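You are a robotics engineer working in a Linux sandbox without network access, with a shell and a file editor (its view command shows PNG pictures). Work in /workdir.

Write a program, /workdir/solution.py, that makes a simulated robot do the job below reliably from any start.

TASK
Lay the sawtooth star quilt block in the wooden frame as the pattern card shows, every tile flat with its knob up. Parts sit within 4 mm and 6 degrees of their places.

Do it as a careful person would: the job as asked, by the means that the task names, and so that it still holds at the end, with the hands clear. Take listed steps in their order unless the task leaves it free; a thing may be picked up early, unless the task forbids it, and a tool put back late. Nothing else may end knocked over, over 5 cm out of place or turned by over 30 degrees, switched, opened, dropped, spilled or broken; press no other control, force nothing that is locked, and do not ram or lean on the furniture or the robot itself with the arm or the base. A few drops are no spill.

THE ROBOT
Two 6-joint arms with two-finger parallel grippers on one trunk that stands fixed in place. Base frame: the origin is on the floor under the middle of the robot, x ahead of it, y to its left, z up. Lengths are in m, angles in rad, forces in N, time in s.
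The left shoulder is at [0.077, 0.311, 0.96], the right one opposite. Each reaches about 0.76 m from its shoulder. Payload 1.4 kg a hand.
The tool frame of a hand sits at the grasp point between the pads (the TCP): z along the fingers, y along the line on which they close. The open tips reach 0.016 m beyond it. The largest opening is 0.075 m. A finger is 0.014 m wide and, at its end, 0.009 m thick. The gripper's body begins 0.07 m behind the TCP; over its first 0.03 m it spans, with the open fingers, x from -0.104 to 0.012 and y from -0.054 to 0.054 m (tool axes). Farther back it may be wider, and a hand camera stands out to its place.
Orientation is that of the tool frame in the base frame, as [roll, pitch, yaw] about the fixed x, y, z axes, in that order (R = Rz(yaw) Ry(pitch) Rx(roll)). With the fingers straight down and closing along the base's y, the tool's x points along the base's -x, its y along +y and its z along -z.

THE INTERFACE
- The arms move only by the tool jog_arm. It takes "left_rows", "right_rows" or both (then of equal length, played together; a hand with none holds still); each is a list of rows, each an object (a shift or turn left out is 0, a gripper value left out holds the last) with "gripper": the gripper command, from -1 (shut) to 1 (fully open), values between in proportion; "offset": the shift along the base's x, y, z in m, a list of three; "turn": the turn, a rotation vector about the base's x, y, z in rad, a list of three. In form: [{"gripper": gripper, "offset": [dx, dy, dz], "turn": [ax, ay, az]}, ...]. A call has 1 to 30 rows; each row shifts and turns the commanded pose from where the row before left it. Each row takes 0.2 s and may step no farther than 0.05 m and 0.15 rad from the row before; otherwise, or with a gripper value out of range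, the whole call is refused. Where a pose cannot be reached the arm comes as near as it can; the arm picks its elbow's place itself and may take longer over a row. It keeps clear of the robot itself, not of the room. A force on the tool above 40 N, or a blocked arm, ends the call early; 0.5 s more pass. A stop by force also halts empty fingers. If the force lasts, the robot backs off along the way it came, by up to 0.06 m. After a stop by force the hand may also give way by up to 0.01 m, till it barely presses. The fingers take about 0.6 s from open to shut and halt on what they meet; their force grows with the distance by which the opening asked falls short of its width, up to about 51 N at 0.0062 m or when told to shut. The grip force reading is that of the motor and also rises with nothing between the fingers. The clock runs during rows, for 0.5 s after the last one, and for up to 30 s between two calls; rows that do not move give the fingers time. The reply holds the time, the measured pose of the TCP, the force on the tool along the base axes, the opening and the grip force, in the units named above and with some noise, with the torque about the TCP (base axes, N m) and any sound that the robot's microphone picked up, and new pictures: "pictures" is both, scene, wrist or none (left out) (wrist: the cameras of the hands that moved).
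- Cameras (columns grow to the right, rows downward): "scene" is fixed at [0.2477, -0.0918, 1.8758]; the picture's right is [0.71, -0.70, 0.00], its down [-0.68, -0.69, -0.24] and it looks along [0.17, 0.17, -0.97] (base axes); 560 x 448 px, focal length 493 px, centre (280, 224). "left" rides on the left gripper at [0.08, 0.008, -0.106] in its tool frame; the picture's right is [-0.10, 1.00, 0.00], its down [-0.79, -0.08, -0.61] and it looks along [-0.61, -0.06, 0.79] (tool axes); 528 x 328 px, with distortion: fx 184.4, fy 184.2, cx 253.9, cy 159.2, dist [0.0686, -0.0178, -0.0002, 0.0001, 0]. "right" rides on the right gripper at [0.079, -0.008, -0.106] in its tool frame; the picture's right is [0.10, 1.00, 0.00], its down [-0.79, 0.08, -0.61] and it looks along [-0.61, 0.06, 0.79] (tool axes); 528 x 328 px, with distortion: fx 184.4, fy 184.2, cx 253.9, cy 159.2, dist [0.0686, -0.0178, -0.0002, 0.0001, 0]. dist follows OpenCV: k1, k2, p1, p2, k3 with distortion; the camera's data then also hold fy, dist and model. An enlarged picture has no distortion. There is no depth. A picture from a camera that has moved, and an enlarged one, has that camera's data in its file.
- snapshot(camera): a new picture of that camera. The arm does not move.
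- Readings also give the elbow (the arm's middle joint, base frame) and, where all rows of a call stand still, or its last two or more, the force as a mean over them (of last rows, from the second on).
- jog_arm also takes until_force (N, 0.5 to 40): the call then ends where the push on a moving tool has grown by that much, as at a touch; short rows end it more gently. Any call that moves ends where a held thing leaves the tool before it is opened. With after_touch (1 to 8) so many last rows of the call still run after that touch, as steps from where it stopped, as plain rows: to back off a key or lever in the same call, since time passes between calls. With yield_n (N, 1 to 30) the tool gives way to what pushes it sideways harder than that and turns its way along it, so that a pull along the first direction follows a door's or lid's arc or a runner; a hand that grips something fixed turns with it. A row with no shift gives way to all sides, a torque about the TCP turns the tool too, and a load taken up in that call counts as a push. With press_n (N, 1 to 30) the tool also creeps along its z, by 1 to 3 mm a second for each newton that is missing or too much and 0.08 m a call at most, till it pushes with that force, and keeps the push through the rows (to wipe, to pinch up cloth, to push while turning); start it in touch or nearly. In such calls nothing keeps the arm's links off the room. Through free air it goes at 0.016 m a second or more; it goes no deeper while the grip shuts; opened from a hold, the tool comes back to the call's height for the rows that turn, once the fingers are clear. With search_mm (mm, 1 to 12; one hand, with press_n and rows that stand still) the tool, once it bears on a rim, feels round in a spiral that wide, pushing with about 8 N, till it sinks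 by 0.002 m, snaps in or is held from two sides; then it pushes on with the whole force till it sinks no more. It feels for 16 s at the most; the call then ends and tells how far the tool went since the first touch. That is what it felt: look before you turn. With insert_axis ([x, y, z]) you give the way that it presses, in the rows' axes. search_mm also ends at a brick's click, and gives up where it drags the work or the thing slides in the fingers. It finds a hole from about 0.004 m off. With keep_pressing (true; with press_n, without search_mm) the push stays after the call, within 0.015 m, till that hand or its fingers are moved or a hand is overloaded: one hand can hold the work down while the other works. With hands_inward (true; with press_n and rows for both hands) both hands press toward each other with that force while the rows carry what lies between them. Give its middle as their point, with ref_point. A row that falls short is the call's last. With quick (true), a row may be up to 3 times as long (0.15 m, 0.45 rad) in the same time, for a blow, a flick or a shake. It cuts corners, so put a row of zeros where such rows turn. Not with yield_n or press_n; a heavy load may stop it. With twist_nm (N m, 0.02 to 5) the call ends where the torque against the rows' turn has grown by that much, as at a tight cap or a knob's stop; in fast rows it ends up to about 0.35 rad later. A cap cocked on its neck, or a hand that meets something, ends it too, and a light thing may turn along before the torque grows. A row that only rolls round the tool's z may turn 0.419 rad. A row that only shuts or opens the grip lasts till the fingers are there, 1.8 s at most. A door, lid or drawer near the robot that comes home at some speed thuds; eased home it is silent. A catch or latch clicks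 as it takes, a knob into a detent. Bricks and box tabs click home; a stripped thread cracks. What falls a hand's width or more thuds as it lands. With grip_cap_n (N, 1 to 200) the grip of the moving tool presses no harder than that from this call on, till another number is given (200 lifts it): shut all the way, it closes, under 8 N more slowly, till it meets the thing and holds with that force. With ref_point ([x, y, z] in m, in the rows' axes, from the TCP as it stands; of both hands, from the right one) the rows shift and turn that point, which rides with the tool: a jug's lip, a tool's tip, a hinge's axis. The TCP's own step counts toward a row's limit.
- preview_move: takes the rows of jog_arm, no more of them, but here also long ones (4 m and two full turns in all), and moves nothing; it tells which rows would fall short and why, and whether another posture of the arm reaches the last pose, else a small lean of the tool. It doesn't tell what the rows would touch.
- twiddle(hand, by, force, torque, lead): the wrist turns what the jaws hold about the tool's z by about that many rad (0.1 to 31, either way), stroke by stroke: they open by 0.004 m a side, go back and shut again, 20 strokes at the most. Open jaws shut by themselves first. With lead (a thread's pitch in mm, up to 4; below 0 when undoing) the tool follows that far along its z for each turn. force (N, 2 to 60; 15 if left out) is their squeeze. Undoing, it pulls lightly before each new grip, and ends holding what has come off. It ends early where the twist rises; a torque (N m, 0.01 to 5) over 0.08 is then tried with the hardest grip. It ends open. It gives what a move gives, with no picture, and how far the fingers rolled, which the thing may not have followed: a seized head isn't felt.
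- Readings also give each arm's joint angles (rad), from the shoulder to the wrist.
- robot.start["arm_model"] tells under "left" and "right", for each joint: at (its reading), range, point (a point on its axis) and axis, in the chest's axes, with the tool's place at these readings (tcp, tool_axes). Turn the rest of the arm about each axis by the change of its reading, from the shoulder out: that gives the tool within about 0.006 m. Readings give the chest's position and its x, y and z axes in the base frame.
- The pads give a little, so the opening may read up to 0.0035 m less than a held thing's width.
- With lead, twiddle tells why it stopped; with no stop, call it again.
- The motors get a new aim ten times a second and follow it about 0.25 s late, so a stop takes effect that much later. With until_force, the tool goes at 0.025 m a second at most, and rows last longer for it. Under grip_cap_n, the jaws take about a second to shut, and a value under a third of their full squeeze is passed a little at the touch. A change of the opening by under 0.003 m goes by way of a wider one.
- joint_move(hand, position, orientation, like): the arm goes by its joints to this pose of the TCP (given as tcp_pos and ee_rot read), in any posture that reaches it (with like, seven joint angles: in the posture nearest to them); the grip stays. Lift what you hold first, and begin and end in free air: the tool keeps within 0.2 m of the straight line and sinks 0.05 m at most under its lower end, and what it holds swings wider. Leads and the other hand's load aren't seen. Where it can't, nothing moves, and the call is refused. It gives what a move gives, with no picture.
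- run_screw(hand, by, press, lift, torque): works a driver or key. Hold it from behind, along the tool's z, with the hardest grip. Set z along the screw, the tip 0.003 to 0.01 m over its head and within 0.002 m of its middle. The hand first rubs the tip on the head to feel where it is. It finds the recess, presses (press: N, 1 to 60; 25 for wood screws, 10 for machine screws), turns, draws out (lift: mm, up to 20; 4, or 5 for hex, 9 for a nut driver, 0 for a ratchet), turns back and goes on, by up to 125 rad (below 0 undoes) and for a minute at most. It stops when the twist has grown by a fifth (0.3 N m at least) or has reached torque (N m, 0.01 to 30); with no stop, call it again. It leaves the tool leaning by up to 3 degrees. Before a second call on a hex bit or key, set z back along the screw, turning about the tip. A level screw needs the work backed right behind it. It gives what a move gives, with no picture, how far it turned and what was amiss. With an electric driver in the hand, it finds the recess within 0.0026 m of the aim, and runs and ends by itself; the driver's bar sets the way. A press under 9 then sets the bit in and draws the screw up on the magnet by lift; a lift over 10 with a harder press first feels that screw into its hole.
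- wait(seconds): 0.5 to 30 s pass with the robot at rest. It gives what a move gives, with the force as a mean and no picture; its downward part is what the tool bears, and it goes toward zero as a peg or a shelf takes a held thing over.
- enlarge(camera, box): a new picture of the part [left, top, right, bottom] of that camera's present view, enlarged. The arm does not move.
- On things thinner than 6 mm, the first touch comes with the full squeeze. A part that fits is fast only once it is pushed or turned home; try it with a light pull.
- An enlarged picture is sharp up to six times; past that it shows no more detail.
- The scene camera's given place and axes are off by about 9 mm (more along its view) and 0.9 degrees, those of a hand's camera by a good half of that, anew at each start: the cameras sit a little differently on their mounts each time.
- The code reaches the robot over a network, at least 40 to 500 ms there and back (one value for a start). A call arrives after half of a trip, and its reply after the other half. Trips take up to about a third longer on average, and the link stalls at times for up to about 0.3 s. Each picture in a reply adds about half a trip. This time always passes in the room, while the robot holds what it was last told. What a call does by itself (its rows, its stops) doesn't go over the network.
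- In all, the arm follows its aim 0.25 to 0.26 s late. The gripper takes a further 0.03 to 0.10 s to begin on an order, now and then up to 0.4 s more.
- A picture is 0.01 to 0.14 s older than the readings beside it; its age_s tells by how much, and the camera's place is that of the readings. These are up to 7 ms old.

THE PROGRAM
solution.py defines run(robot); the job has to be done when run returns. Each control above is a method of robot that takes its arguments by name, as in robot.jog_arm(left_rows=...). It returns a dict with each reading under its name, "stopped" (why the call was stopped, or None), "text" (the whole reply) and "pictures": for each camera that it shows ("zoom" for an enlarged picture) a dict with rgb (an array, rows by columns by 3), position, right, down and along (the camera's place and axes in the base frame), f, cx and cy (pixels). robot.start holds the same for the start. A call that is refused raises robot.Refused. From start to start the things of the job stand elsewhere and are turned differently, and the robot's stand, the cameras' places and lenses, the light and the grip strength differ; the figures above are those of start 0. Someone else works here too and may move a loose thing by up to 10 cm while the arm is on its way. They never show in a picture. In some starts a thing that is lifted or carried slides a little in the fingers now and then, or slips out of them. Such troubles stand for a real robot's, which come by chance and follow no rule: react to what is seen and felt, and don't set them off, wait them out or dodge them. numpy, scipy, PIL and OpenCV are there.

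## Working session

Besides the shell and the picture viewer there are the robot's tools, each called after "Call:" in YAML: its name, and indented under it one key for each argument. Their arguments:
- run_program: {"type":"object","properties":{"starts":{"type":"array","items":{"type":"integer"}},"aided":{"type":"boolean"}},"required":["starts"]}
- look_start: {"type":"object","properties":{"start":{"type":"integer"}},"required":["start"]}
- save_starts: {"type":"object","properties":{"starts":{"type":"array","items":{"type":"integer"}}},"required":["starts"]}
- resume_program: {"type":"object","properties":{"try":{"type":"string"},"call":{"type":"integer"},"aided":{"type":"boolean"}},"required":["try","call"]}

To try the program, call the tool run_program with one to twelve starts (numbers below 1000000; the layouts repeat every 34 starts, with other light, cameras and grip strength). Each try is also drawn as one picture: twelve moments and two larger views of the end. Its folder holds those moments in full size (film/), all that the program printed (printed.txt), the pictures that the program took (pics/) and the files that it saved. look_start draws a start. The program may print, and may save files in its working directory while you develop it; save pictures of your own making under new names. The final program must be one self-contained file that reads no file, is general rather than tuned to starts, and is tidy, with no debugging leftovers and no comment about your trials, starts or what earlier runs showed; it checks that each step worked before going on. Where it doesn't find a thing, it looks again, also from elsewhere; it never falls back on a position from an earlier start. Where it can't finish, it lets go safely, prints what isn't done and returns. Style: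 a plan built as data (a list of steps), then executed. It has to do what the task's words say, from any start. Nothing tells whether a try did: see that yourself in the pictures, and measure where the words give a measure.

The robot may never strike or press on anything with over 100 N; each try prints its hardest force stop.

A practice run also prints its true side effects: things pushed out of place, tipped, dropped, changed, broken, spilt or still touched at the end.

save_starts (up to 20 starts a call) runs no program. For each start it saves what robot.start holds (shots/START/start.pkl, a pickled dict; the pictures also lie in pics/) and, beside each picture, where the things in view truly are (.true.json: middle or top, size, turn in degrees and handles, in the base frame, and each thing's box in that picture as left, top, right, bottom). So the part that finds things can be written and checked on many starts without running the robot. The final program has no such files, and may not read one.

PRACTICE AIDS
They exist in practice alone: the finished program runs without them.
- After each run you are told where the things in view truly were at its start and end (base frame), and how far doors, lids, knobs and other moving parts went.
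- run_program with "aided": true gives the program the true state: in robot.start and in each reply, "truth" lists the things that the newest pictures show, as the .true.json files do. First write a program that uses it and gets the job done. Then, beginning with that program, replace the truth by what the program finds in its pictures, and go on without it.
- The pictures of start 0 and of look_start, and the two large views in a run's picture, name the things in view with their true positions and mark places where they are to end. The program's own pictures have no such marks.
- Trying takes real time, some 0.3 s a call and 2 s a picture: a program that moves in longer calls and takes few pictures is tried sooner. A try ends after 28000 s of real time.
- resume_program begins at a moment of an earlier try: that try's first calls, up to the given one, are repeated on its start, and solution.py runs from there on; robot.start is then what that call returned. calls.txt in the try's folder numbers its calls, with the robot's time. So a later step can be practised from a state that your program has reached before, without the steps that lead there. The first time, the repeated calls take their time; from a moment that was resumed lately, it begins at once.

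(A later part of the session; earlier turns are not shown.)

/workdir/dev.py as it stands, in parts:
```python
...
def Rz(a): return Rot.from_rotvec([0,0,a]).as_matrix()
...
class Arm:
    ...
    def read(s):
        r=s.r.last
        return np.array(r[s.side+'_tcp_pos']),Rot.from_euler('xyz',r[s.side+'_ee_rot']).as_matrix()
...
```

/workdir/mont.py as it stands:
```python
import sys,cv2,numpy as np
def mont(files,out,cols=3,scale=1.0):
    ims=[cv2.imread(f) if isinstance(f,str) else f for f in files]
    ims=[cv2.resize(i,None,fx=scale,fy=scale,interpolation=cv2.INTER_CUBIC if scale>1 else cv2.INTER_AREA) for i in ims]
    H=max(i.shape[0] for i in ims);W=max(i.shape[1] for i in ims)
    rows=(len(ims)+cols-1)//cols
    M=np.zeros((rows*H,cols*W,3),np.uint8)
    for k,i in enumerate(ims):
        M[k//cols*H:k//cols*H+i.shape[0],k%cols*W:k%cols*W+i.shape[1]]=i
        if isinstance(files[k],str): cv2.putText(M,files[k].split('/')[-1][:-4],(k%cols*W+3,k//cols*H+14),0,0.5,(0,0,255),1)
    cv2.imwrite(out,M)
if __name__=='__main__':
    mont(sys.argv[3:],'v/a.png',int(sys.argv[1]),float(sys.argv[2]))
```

View /workdir/v/a.png

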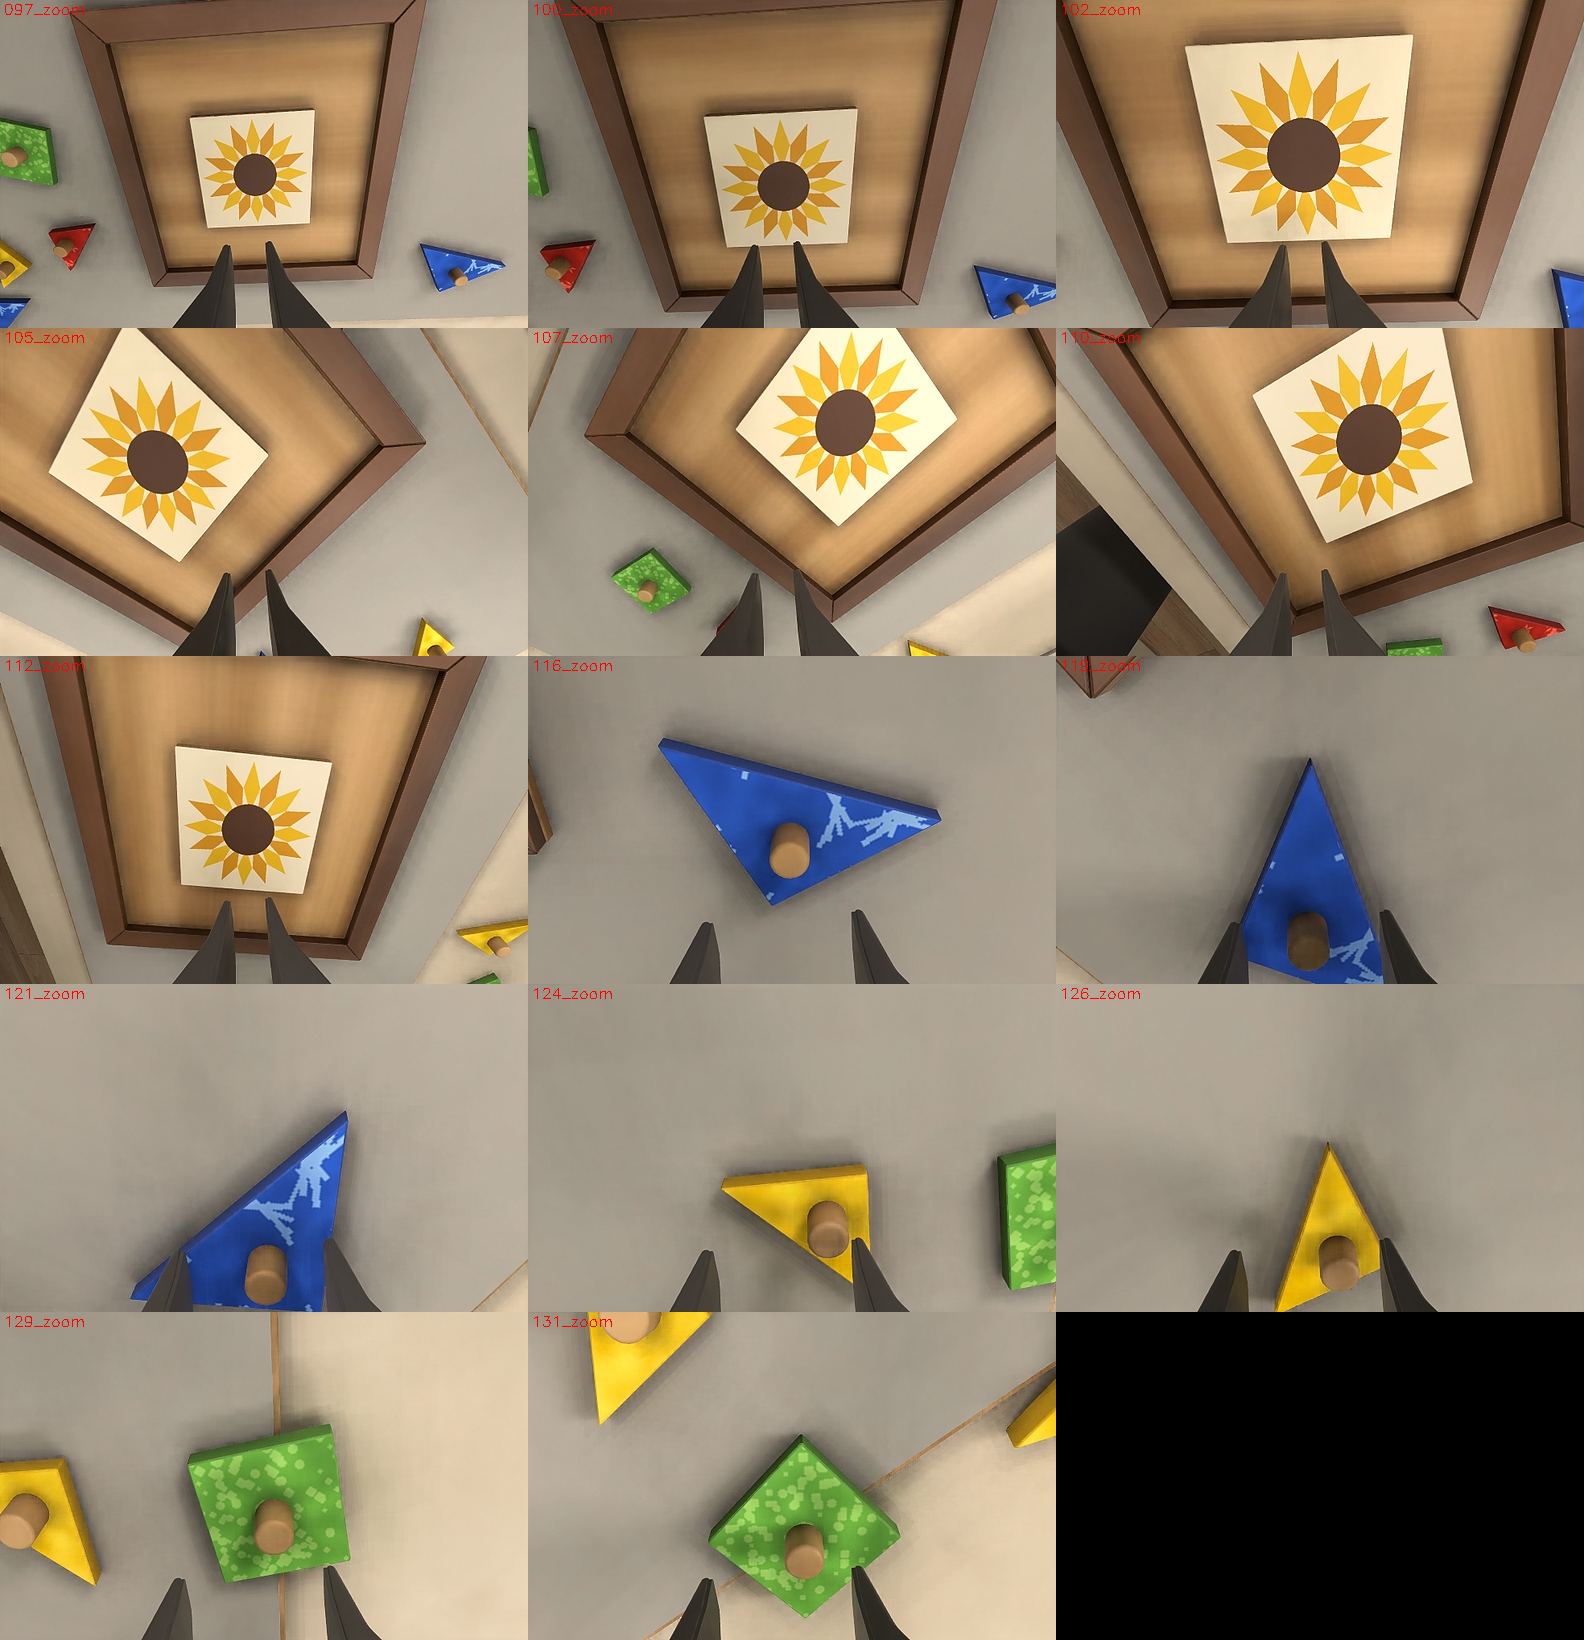

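```bash
cd /workdir; cat > truth.py <<'EOF'
import json,pickle,numpy as np
def things(i):
    th={}
    for c in ['scene','left','right']:
        for t in json.load(open(f'/workdir/shots/{i}/pics/000_{c}.true.json'))['things']:
            th[(t['name'],tuple(t['centre']))]=t
    return list(th.values())
def start(i): return pickle.load(open(f'/workdir/shots/{i}/start.pkl','rb'))
EOF
python3 -c "
from truth import *
np.set_printoptions(precision=3,suppress=True,linewidth=200)
for i in range(34):
    T=things(i); f=np.array(T[0]['centre'][:2])
    C=np.array([t['centre'][:2] for t in T if 'tile' in t['name']])
    dl=np.linalg.norm(C-[0.06,0.3],axis=1); dr=np.linalg.norm(C-[0.06,-0.3],axis=1)
    d=np.sort(np.minimum(dl,dr))
    K=f+np.array([[1,1],[1,-1],[-1,1],[-1,-1],[1,0]])*0.068
    print(i,f,d[::-1][:7],d[0].round(3),'| L',np.linalg.norm(K-[0.06,0.3],axis=1),'R',np.linalg.norm(K-[0.06,-0.3],axis=1))
m=start(0)['arm_model']
for i in (0,1,2,3):
  d=start(i); print(d['left_tcp_pos'],d['left_ee_rot'],d['right_tcp_pos'],d['right_ee_rot'])
"
```

```text
0 [0.42 0.06] [0.649 0.648 0.596 0.588 0.545 0.511 0.475] 0.255 | L [0.461 0.527 0.339 0.424 0.491] R [0.605 0.518 0.518 0.413 0.559]
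1 [ 0.47 -0.14] [0.675 0.644 0.599 0.578 0.553 0.479 0.44 ] 0.241 | L [0.606 0.698 0.505 0.612 0.65 ] R [0.53  0.487 0.411 0.354 0.504]
2 [ 0.37 -0.09] [0.598 0.562 0.551 0.519 0.467 0.449 0.428] 0.178 | L [0.497 0.594 0.403 0.518 0.543] R [0.469 0.404 0.369 0.281 0.432]
3 [0.42 0.01] [0.602 0.601 0.588 0.587 0.514 0.492 0.483] 0.215 | L [0.482 0.558 0.367 0.462 0.517] R [0.571 0.492 0.478 0.379 0.528]
4 [ 0.42 -0.04] [0.67  0.623 0.607 0.573 0.545 0.497 0.456] 0.226 | L [0.507 0.591 0.399 0.502 0.547] R [0.539 0.469 0.439 0.349 0.501]
5 [ 0.37 -0.09] [0.596 0.588 0.557 0.54  0.503 0.471 0.446] 0.205 | L [0.497 0.594 0.403 0.518 0.543] R [0.469 0.404 0.369 0.281 0.432]
6 [ 0.42 -0.19] [0.609 0.598 0.567 0.56  0.556 0.465 0.457] 0.279 | L [0.601 0.703 0.513 0.63  0.651] R [0.464 0.43  0.342 0.295 0.442]
7 [ 0.42 -0.04] [0.599 0.543 0.465 0.451 0.439 0.391 0.386] 0.218 | L [0.507 0.591 0.399 0.502 0.547] R [0.539 0.469 0.439 0.349 0.501]
8 [ 0.42 -0.09] [0.62  0.601 0.577 0.564 0.538 0.515 0.469] 0.213 | L [0.536 0.627 0.435 0.543 0.579] R [0.51  0.451 0.403 0.325 0.477]
9 [0.47 0.01] [0.674 0.631 0.612 0.61  0.565 0.533 0.532] 0.275 | L [0.527 0.597 0.408 0.495 0.559] R [0.609 0.536 0.51  0.419 0.57 ]
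10 [ 0.409 -0.044] [0.66  0.647 0.585 0.572 0.546 0.517 0.474] 0.261 | L [0.5   0.586 0.394 0.499 0.541] R [0.528 0.457 0.429 0.338 0.489]
11 [ 0.47 -0.19] [0.629 0.612 0.597 0.593 0.593 0.525 0.514] 0.305 | L [0.638 0.735 0.543 0.654 0.685] R [0.51  0.48  0.386 0.345 0.49 ]
12 [ 0.41  -0.091] [0.651 0.618 0.586 0.566 0.559 0.534 0.525] 0.265 | L [0.528 0.621 0.429 0.539 0.572] R [0.501 0.441 0.395 0.315 0.467]
13 [ 0.52 -0.09] [0.719 0.706 0.7   0.653 0.637 0.569 0.524] 0.321 | L [0.618 0.699 0.507 0.603 0.656] R [0.597 0.547 0.481 0.417 0.568]
14 [ 0.418 -0.091] [0.666 0.653 0.628 0.603 0.588 0.546 0.518] 0.345 | L [0.535 0.626 0.434 0.543 0.578] R [0.508 0.449 0.401 0.322 0.475]
15 [0.42 0.01] [0.609 0.587 0.585 0.521 0.509 0.506 0.445] 0.204 | L [0.482 0.558 0.367 0.462 0.517] R [0.571 0.492 0.478 0.379 0.528]
16 [ 0.37 -0.04] [0.581 0.576 0.559 0.519 0.517 0.45  0.364] 0.184 | L [0.466 0.556 0.364 0.474 0.508] R [0.5   0.424 0.408 0.309 0.459]
17 [ 0.368 -0.043] [0.614 0.589 0.567 0.562 0.555 0.47  0.417] 0.23 | L [0.466 0.557 0.365 0.476 0.509] R [0.497 0.421 0.404 0.305 0.455]
18 [ 0.47 -0.04] [0.694 0.68  0.642 0.628 0.617 0.567 0.495] 0.279 | L [0.55  0.628 0.437 0.532 0.587] R [0.58  0.515 0.474 0.392 0.544]
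19 [ 0.47 -0.09] [0.649 0.626 0.624 0.587 0.576 0.571 0.543] 0.241 | L [0.576 0.662 0.47  0.572 0.617] R [0.553 0.499 0.441 0.37  0.522]
20 [ 0.47 -0.19] [0.656 0.628 0.627 0.609 0.607 0.564 0.542] 0.308 | L [0.638 0.735 0.543 0.654 0.685] R [0.51  0.48  0.386 0.345 0.49 ]
21 [ 0.47 -0.04] [0.677 0.654 0.623 0.617 0.538 0.477 0.475] 0.248 | L [0.55  0.628 0.437 0.532 0.587] R [0.58  0.515 0.474 0.392 0.544]
22 [ 0.47 -0.09] [0.642 0.639 0.635 0.625 0.558 0.548 0.475] 0.297 | L [0.576 0.662 0.47  0.572 0.617] R [0.553 0.499 0.441 0.37  0.522]
23 [ 0.52 -0.09] [0.708 0.693 0.665 0.625 0.614 0.575 0.507] 0.342 | L [0.618 0.699 0.507 0.603 0.656] R [0.597 0.547 0.481 0.417 0.568]
24 [ 0.47 -0.14] [0.688 0.639 0.634 0.631 0.612 0.609 0.53 ] 0.268 | L [0.606 0.698 0.505 0.612 0.65 ] R [0.53  0.487 0.411 0.354 0.504]
25 [ 0.47 -0.04] [0.674 0.655 0.633 0.607 0.575 0.508 0.496] 0.275 | L [0.55  0.628 0.437 0.532 0.587] R [0.58  0.515 0.474 0.392 0.544]
26 [ 0.52 -0.09] [0.719 0.715 0.714 0.69  0.625 0.595 0.522] 0.32 | L [0.618 0.699 0.507 0.603 0.656] R [0.597 0.547 0.481 0.417 0.568]
27 [ 0.366 -0.04 ] [0.571 0.567 0.566 0.548 0.509 0.462 0.444] 0.202 | L [0.462 0.553 0.361 0.472 0.505] R [0.497 0.42  0.405 0.306 0.455]
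28 [ 0.42 -0.14] [0.641 0.633 0.614 0.594 0.591 0.551 0.513] 0.246 | L [0.567 0.664 0.473 0.586 0.614] R [0.485 0.438 0.37  0.306 0.457]
29 [ 0.47 -0.04] [0.714 0.664 0.652 0.649 0.641 0.603 0.533] 0.301 | L [0.55  0.628 0.437 0.532 0.587] R [0.58  0.515 0.474 0.392 0.544]
30 [ 0.47 -0.09] [0.663 0.645 0.634 0.602 0.57  0.528 0.496] 0.302 | L [0.576 0.662 0.47  0.572 0.617] R [0.553 0.499 0.441 0.37  0.522]
31 [ 0.52 -0.19] [0.703 0.701 0.698 0.654 0.623 0.591 0.497] 0.358 | L [0.676 0.768 0.576 0.682 0.72 ] R [0.557 0.53  0.431 0.394 0.539]
32 [0.37 0.01] [0.607 0.584 0.528 0.519 0.518 0.481 0.436] 0.204 | L [0.438 0.521 0.328 0.432 0.476] R [0.535 0.449 0.449 0.342 0.489]
33 [ 0.42 -0.04] [0.584 0.582 0.575 0.568 0.554 0.551 0.454] 0.23 | L [0.507 0.591 0.399 0.502 0.547] R [0.539 0.469 0.439 0.349 0.501]
[0.2615, 0.456, 0.9604] [-3.124, -0.029, -3.126] [0.2596, -0.4638, 1.014] [-3.136, -0.008, 3.128]
[0.2718, 0.009, 0.9669] [-3.119, 0.003, 3.123] [0.296, -0.3519, 0.9628] [3.14, 0.019, -3.121]
[0.2987, 0.3918, 0.9615] [3.136, -0.036, -3.127] [0.3218, -0.2286, 0.9634] [3.123, 0.007, -3.136]
[0.3154, 0.105, 0.9644] [-3.113, 0.003, 3.126] [0.2632, -0.4631, 0.9603] [-3.131, -0.026, 3.129]
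```

View /workdir/runs/004_start0/film.png

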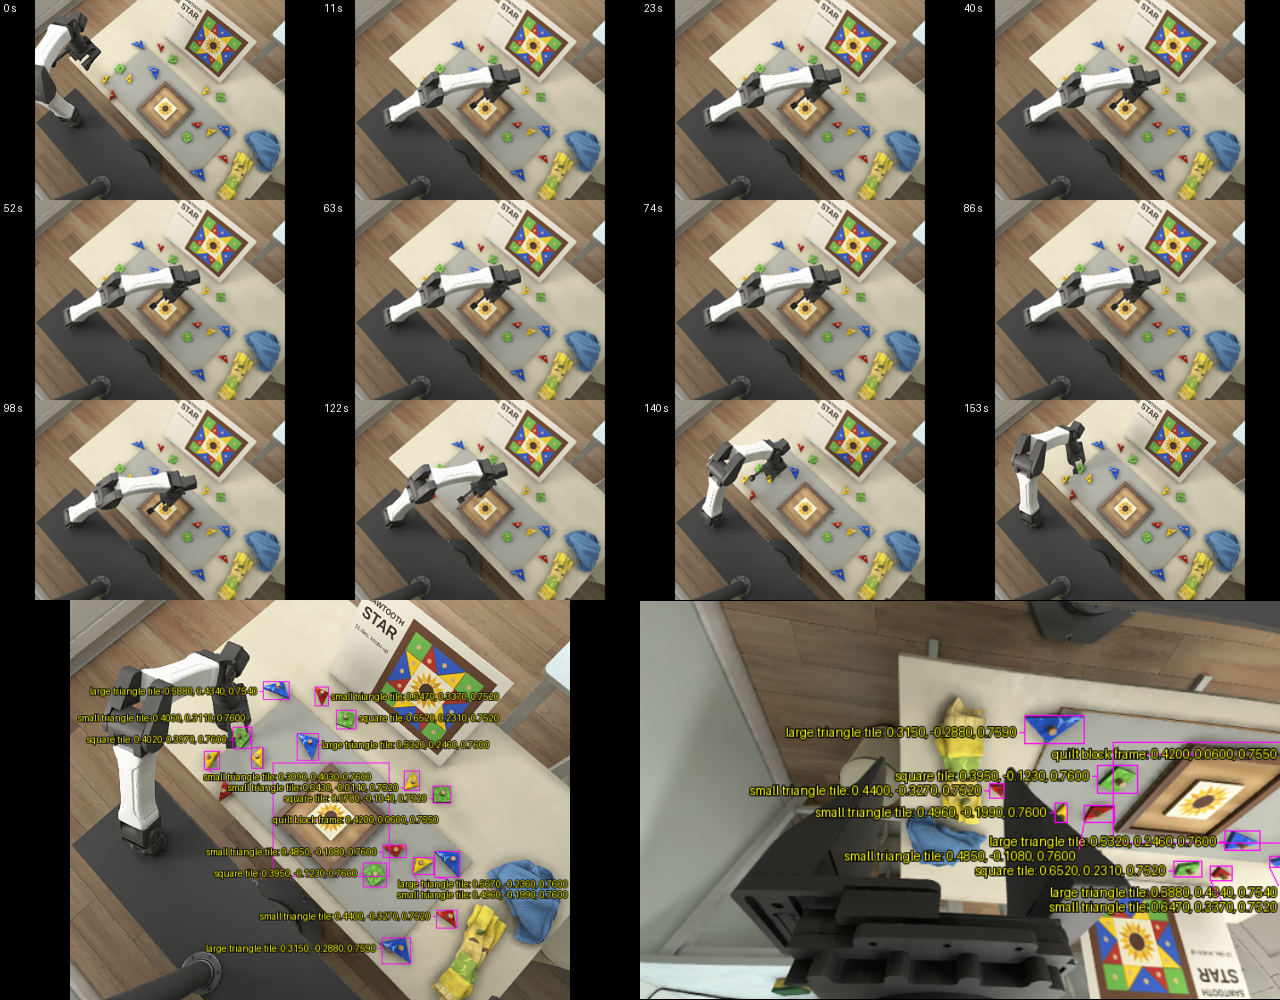

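```bash
cd /workdir; cat > geo1.py <<'EOF'
from dev import *
import cv2
log=pickle.load(open('runs/004_start0/log.pkl','rb'))
pics=[r['pictures']['zoom'] for n,k,r in log if n=='enlarge']
p=pics[2]; im=p['rgb']
# plate corners
m=(im[...,2]>150).astype(np.uint8)
n,lab,st,_=cv2.connectedComponentsWithStats(m); k=1+np.argmax(st[1:,4])
c=cv2.convexHull(np.argwhere(lab==k)[:,::-1].astype(np.int32))
q=cv2.approxPolyDP(c,6,True)[:,0].astype(np.float32); print(q)
S=1000
H=cv2.getPerspectiveTransform(q,np.float32([[S,S],[0,S],[0,0],[S,0]])+50)
w=cv2.warpPerspective(im,H,(S+100,S+100),flags=cv2.INTER_CUBIC)
cv2.imwrite('v/a.png',w[...,::-1])
EOF
python3 geo1.py
```

```text
[[356.  35.]
 [333. 237.]
 [172. 242.]
 [129.  47.]]
```

View /workdir/v/a.png

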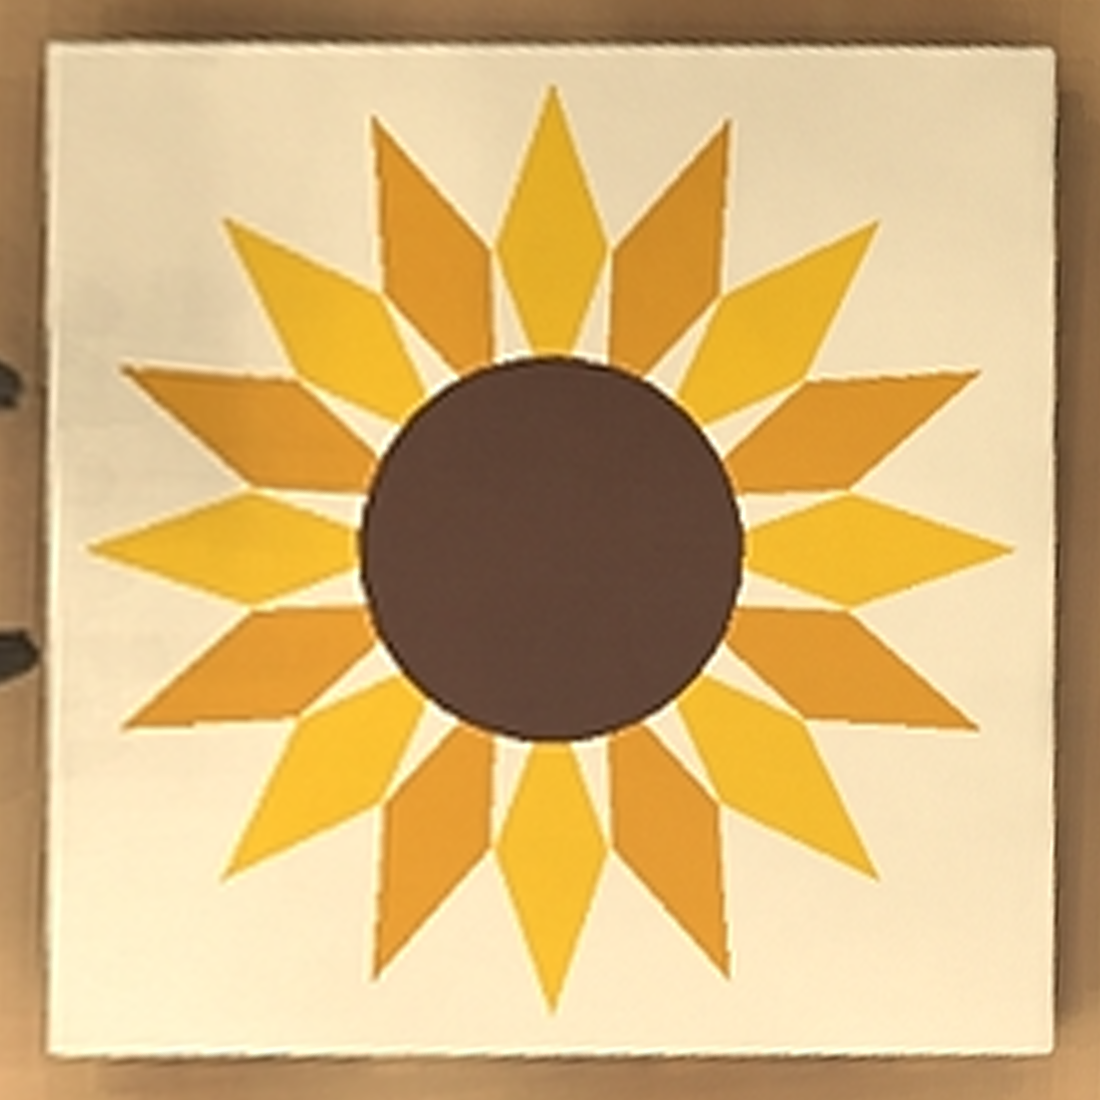

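```bash
cd /workdir; cat > geo2.py <<'EOF'
from dev import *
import cv2
from scipy.optimize import least_squares
from scipy.ndimage import map_coordinates
from mont import mont
log=pickle.load(open('runs/004_start0/log.pkl','rb'))
pics=[r['pictures']['zoom'] for n,k,r in log if n=='enlarge'][:7]
pics.append(pickle.load(open('runs/003_start0/out.pkl','rb'))[0]['pictures']['zoom'])
F0=np.array([0.42,0.06,0.748])
names='c zc a zf rd rt rs hw fs dcx dcy b2'.split()
g0=np.array([0.0445,0.009,0.0915,0.003,0.19,0.46,0.296,0.055,1,0,0,0.108])
def model(g):
    c,zc,a,zf,rd,rt,rs,hw=g[:8]; E=[]
    def seg(A,B,n,kind,face=None):
        A=np.array(A);B=np.array(B)
        for t in np.linspace(0.08,0.92,n): E.append((A+(B-A)*t,(B-A)/np.linalg.norm(B-A),kind,face))
    for k in range(4):
        R=Rz(k*np.pi/2); nrm=R@[1,0,0]
        seg(R@[c,-c,zc],R@[c,c,zc],20,'plate')
        seg(R@[a,-a,.015],R@[a,a,.015],30,'in')
        seg(R@[a,-a,zf],R@[a,a,zf],30,'foot',-nrm)
        seg(R@[.108,-.108,.015],R@[.108,.108,.015],30,'out',-nrm)
        seg(R@[g[11],-.108,0],R@[g[11],.108,0],30,'base',nrm)
    for k in range(16):
        R=Rz(k*np.pi/8); w=2*c
        for s in (1,-1): seg(R@[rs*w,s*hw*w,zc],R@[rt*w,0,zc],4,'petal')
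        for u in (0,):
            R=Rz(k*np.pi/8+u); E.append((R@[rd*w,0,zc],R@[0,1,0],'disc',None))
    return np.array([e[0] for e in E]),np.array([e[1] for e in E]),np.array([e[2] for e in E]),[e[3] for e in E]
def proj(X,pose,p,g):
    Y=Rot.from_rotvec(pose[:3]).apply(X)+pose[3:]
    w=p['rgb'].shape[1]==528
    fs=g[8] if w else 1
    k=p['f']/330 if w else 0
    return Y[:,:2]/Y[:,2:]*p['f']*fs+[p['cx']+g[9]*k-.5,p['cy']+g[10]*k-.5]
def measure(p,pose,g,L):
    X,T,K,Fc=model(g); u=proj(X,pose,p,g); t=proj(X+T*1e-4,pose,p,g)-u; t/=np.linalg.norm(t,axis=1)[:,None]; n=t[:,::-1]*[1,-1]
    cam=-Rot.from_rotvec(pose[:3]).inv().apply(pose[3:])
    vis=np.array([f is None or (cam-x)@f>0.02 for x,f in zip(X,Fc)])
    s=np.arange(-L,L+.01,.25); q=u[:,None]+n[:,None]*s[None,:,None]
    im=cv2.GaussianBlur(p['rgb'].astype(np.float32),(0,0),0.7)
    pr=np.stack([map_coordinates(im[...,c],[q[...,1],q[...,0]],order=3,mode='nearest') for c in range(3)],-1)
    G=np.linalg.norm(pr[:,2:]-pr[:,:-2],axis=2); j=G.argmax(1); 
    H,W=im.shape[:2]
    ok=vis&(j>0)&(j<G.shape[1]-1)&(u[:,0]>3)&(u[:,1]>3)&(u[:,0]<W-4)&(u[:,1]<H-4)&(G.max(1)>3)
    j=np.clip(j,1,G.shape[1]-2); i=np.arange(len(j)); a,b,c=G[i,j-1],G[i,j],G[i,j+1]
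    d=s[j+1]+.25*.5*(a-c)/np.minimum(a-2*b+c,-1e-6)
    return np.flatnonzero(ok),(u+n*d[:,None])[ok],n[ok],K[ok]
poses=[];read=[]
for p in pics:
    R=np.array([p['right'],p['down'],p['along']]); R=Rot.from_matrix(R); pose=np.r_[R.as_rotvec(),R.apply(F0-p['position'])]; read.append(pose.copy())
    # start from the dark disc
    im=p['rgb']; m=(im[...,2]>150)&(im[...,0]>200)
    best=None
    X,T,K,_=model(g0)
    white=cv2.GaussianBlur(im[...,2].astype(np.float32),(0,0),2); gm=np.hypot(cv2.Sobel(white,-1,1,0),cv2.Sobel(white,-1,0,1))
    sel=(K=='plate')|(K=='petal')
    for sc in (.94,.97,1,1.03,1.06):
      for ro in (-.04,-.02,0,.02,.04):
        q=np.r_[(Rot.from_rotvec([0,0,ro])*R).as_rotvec(),pose[3:]*sc]; u=proj(X[sel],q,p,g0)
        D=np.mgrid[-40:41:2,-40:41:2].reshape(2,-1).T
        v=(u[None]+D[:,None]).round().astype(int); sco=gm[np.clip(v[...,1],0,im.shape[0]-1),np.clip(v[...,0],0,im.shape[1]-1)].sum(1)
        if best is None or sco.max()>best[0]: best=(sco.max(),q,u+D[sco.argmax()])
    pose=least_squares(lambda q:(proj(X[sel],q,p,g0)-best[2]).ravel(),best[1]).x
    for L,kinds in ((6,2),(4,2),(3,2),(2,2)):
        i,u,n,K2=measure(p,pose,g0,L); k=np.isin(K2,['plate','petal','disc'])
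        pose=least_squares(lambda q:((proj(X[i[k]],q,p,g0)-u[k])*n[k]).sum(1),pose,loss='cauchy',f_scale=.5).x
    poses.append(pose)
g=g0.copy()
for L in (4,3,2,2,1.5,1.5):
    M=[measure(p,q,g,L) for p,q in zip(pics,poses)]
    def res(x):
        X=model(x[:12]*[.01,.01,.01,.01,1,1,1,1,1,10,10,.01])[0]; gg=x[:12]*[.01,.01,.01,.01,1,1,1,1,1,10,10,.01]
        return np.concatenate([((proj(X[i],x[12+6*j:18+6*j],p,gg)-u)*n).sum(1) for j,(p,(i,u,n,K)) in enumerate(zip(pics,M))])
    r=least_squares(res,np.r_[g/[.01,.01,.01,.01,1,1,1,1,1,10,10,.01],np.concatenate(poses)],loss='cauchy',f_scale=.3,max_nfev=15)
    g=r.x[:12]*[.01,.01,.01,.01,1,1,1,1,1,10,10,.01]; poses=list(r.x[12:].reshape(-1,6))
    print(dict(zip(names,g.round(5).tolist())),np.median(abs(r.fun)))
K=np.concatenate([m[3] for m in M])
for k in set(K): print(k,(K==k).sum(),np.median(r.fun[K==k]).round(3),np.median(abs(r.fun[K==k])).round(3))
for p,a,b in zip(pics,poses,read):
    Ra,Rb=Rot.from_rotvec(a[:3]),Rot.from_rotvec(b[:3])
    print('cam true-read mm',(-Ra.inv().apply(a[3:])+Rb.inv().apply(b[3:]))*1000,'deg',np.degrees((Ra.inv()*Rb).as_rotvec()))
EOF
python3 geo2.py
```

```text
{'c': 0.04492, 'zc': 0.00895, 'a': 0.09119, 'zf': 0.00292, 'rd': 0.19131, 'rt': 0.46578, 'rs': 0.29677, 'hw': 0.05737, 'fs': 0.9944, 'dcx': 0.00684, 'dcy': -0.00376, 'b2': 0.10792} 0.18482184203236868
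{'c': 0.04471, 'zc': 0.01381, 'a': 0.09103, 'zf': 0.00589, 'rd': 0.19117, 'rt': 0.46646, 'rs': 0.25979, 'hw': 0.06971, 'fs': 0.98358, 'dcx': -0.01099, 'dcy': -4.71838, 'b2': 0.1071} 0.11208302519525952
{'c': 0.04469, 'zc': 0.01443, 'a': 0.09108, 'zf': 0.00637, 'rd': 0.19116, 'rt': 0.46982, 'rs': 0.03865, 'hw': 0.14113, 'fs': 0.97407, 'dcx': -0.21831, 'dcy': -7.89122, 'b2': 0.10693} 0.12689982466539285
{'c': 0.04469, 'zc': 0.01444, 'a': 0.09108, 'zf': 0.00638, 'rd': 0.19117, 'rt': 0.46421, 'rs': -5.24733, 'hw': 1.87591, 'fs': 0.97225, 'dcx': -0.28588, 'dcy': -8.5621, 'b2': 0.10692} 0.11473477332319834
{'c': 0.04473, 'zc': 0.01423, 'a': 0.09108, 'zf': 0.00638, 'rd': 0.19103, 'rt': 4.12949, 'rs': 10.42135, 'hw': -5.41003, 'fs': 0.97387, 'dcx': -0.20036, 'dcy': -8.20608, 'b2': 0.10703} 0.11711327356010424
{'c': 0.04473, 'zc': 0.01423, 'a': 0.09108, 'zf': 0.00639, 'rd': 0.19104, 'rt': 168244.50402, 'rs': 105234.70856, 'hw': 81516.57406, 'fs': 0.97222, 'dcx': -0.19291, 'dcy': -8.62465, 'b2': 0.10703} 0.11684918651771059
plate 615 -0.003 0.09
foot 590 -0.019 0.098
disc 128 0.035 0.184
out 513 -0.008 0.107
in 677 0.031 0.162
base 60 0.02 0.132
cam true-read mm [ 2.0392  0.5026 -4.1748] deg [0.2246 1.776  2.6808]
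cam true-read mm [-0.2054  0.2319 -0.8862] deg [0.2917 2.0315 2.4387]
cam true-read mm [-0.4143  0.7774  0.3217] deg [0.2037 2.0152 2.4611]
cam true-read mm [ 1.0387  1.8498 -1.1393] deg [-1.1056  1.8313  2.2976]
cam true-read mm [ 0.2306  1.9283 -2.9788] deg [1.1537 1.2415 2.8445]
cam true-read mm [-1.7763  9.4925 -4.9792] deg [ 1.2969 -0.0307  2.8169]
cam true-read mm [-2.4759  4.2081 -3.8835] deg [1.0132 0.4688 2.3628]
cam true-read mm [-12.3092  -6.3366  17.9484] deg [ 0.4144  0.2152 -0.215 ]
```

```bash
cd /workdir; python3 - <<'EOF'
import re
s=open('geo2.py').read()
i=s.index('g=g0.copy()')
s=s[:i]+'''
SC=np.array([.01,.01,.01,.01,1,1,1,1,1,10,10,.01])
def bundle(g,poses,free,Ls):
  for L in Ls:
    M=[measure(p,q,g,L) for p,q in zip(pics,poses)]
    nf=len(free)
    def full(x):
        gg=g.copy(); gg[free]=x[:nf]*SC[free]; return gg
    def res(x):
        gg=full(x); X=model(gg)[0]
        return np.concatenate([((proj(X[i],x[nf+6*j:nf+6+6*j],p,gg)-u)*n).sum(1) for j,(p,(i,u,n,K)) in enumerate(zip(pics,M))])
    r=least_squares(res,np.r_[(g/SC)[free],np.concatenate(poses)],loss='cauchy',f_scale=.3,max_nfev=15)
    g=full(r.x); poses=list(r.x[nf:].reshape(-1,6))
  print(dict(zip(names,g.round(5).tolist())),np.median(abs(r.fun)),r.cost)
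  K=np.concatenate([m[3] for m in M])
  print([(str(k),int((K==k).sum()),float(np.median(r.fun[K==k]).round(3)),float(np.median(abs(r.fun[K==k])).round(3))) for k in sorted(set(K))])
  return g,poses
g,poses=bundle(g0.copy(),poses,[0,1,2,3,4,5,7],(4,3,2,2,1.5,1.5))
for p,a,b in zip(pics,poses,read):
    Ra,Rb=Rot.from_rotvec(a[:3]),Rot.from_rotvec(b[:3])
    print('cam true-read mm',(-Ra.inv().apply(a[3:])+Rb.inv().apply(b[3:]))*1000,'deg',np.degrees((Ra.inv()*Rb).as_rotvec()))
ims=[]
for j in (2,5):
    im=cv2.resize(pics[j]['rgb'][...,::-1],None,fx=3,fy=3,interpolation=cv2.INTER_CUBIC)
    for u in proj(model(g)[0],poses[j],pics[j],g): cv2.circle(im,tuple(np.round(u*3+1).astype(int).tolist()),1,(0,255,0),-1)
    ims.append(im)
mont(ims,'v/a.png',1)
bundle(g,poses,[0,1,2,3,4,5,7,8],(1.5,1.5))
bundle(g,poses,[0,1,2,3,4,5,7,8,9,10],(1.5,1.5))
'''
open('geo2.py','w').write(s)
EOF
python3 geo2.py
```

```text
{'c': 0.04479, 'zc': 0.01408, 'a': 0.09112, 'zf': 0.00618, 'rd': 0.19115, 'rt': 0.46738, 'rs': 0.296, 'hw': 0.05729, 'fs': 1.0, 'dcx': 0.0, 'dcy': 0.0, 'b2': 0.108} 0.120364723593372 53.256320304662324
[('base', 60, -0.358, 0.358), ('disc', 128, -0.001, 0.101), ('foot', 591, -0.012, 0.103), ('in', 670, 0.032, 0.229), ('out', 509, 0.022, 0.122), ('petal', 1023, 0.005, 0.104), ('plate', 615, -0.014, 0.105)]
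cam true-read mm [-3.8276  1.4332  3.596 ] deg [0.0328 0.263  2.7157]
cam true-read mm [-4.8728  0.997   5.4589] deg [0.1067 0.555  2.4749]
cam true-read mm [-3.7522  1.172   5.221 ] deg [0.0747 0.5899 2.5064]
cam true-read mm [-1.9545 -0.8561  5.397 ] deg [-0.2039  0.7841  2.382 ]
cam true-read mm [-3.1119  5.7724  3.5865] deg [0.0354 0.2683 2.846 ]
cam true-read mm [ 0.449  13.5244  0.7302] deg [-0.0916  0.6571  2.8958]
cam true-read mm [-3.1061  9.3544  2.2447] deg [-0.5038  0.3185  2.3795]
cam true-read mm [10.133  18.286  30.7505] deg [-0.8604  1.3877 -0.2371]
{'c': 0.04477, 'zc': 0.01423, 'a': 0.09113, 'zf': 0.00618, 'rd': 0.19116, 'rt': 0.46738, 'rs': 0.296, 'hw': 0.0573, 'fs': 1.00487, 'dcx': 0.0, 'dcy': 0.0, 'b2': 0.108} 0.11849092404596183 52.08237311328961
[('base', 60, -0.333, 0.333), ('disc', 128, -0.004, 0.101), ('foot', 590, -0.019, 0.103), ('in', 683, 0.035, 0.203), ('out', 511, 0.023, 0.113), ('petal', 1021, 0.01, 0.108), ('plate', 615, -0.024, 0.113)]
{'c': 0.04475, 'zc': 0.01432, 'a': 0.09114, 'zf': 0.00632, 'rd': 0.19119, 'rt': 0.46746, 'rs': 0.296, 'hw': 0.05731, 'fs': 0.97545, 'dcx': -0.10513, 'dcy': -7.73524, 'b2': 0.108} 0.11500769454522636 50.82949794357399
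[('base', 60, -0.328, 0.328), ('disc', 128, -0.001, 0.103), ('foot', 590, -0.013, 0.094), ('in', 682, 0.022, 0.186), ('out', 513, 0.028, 0.1), ('petal', 1021, 0.012, 0.107), ('plate', 615, -0.027, 0.113)]
```

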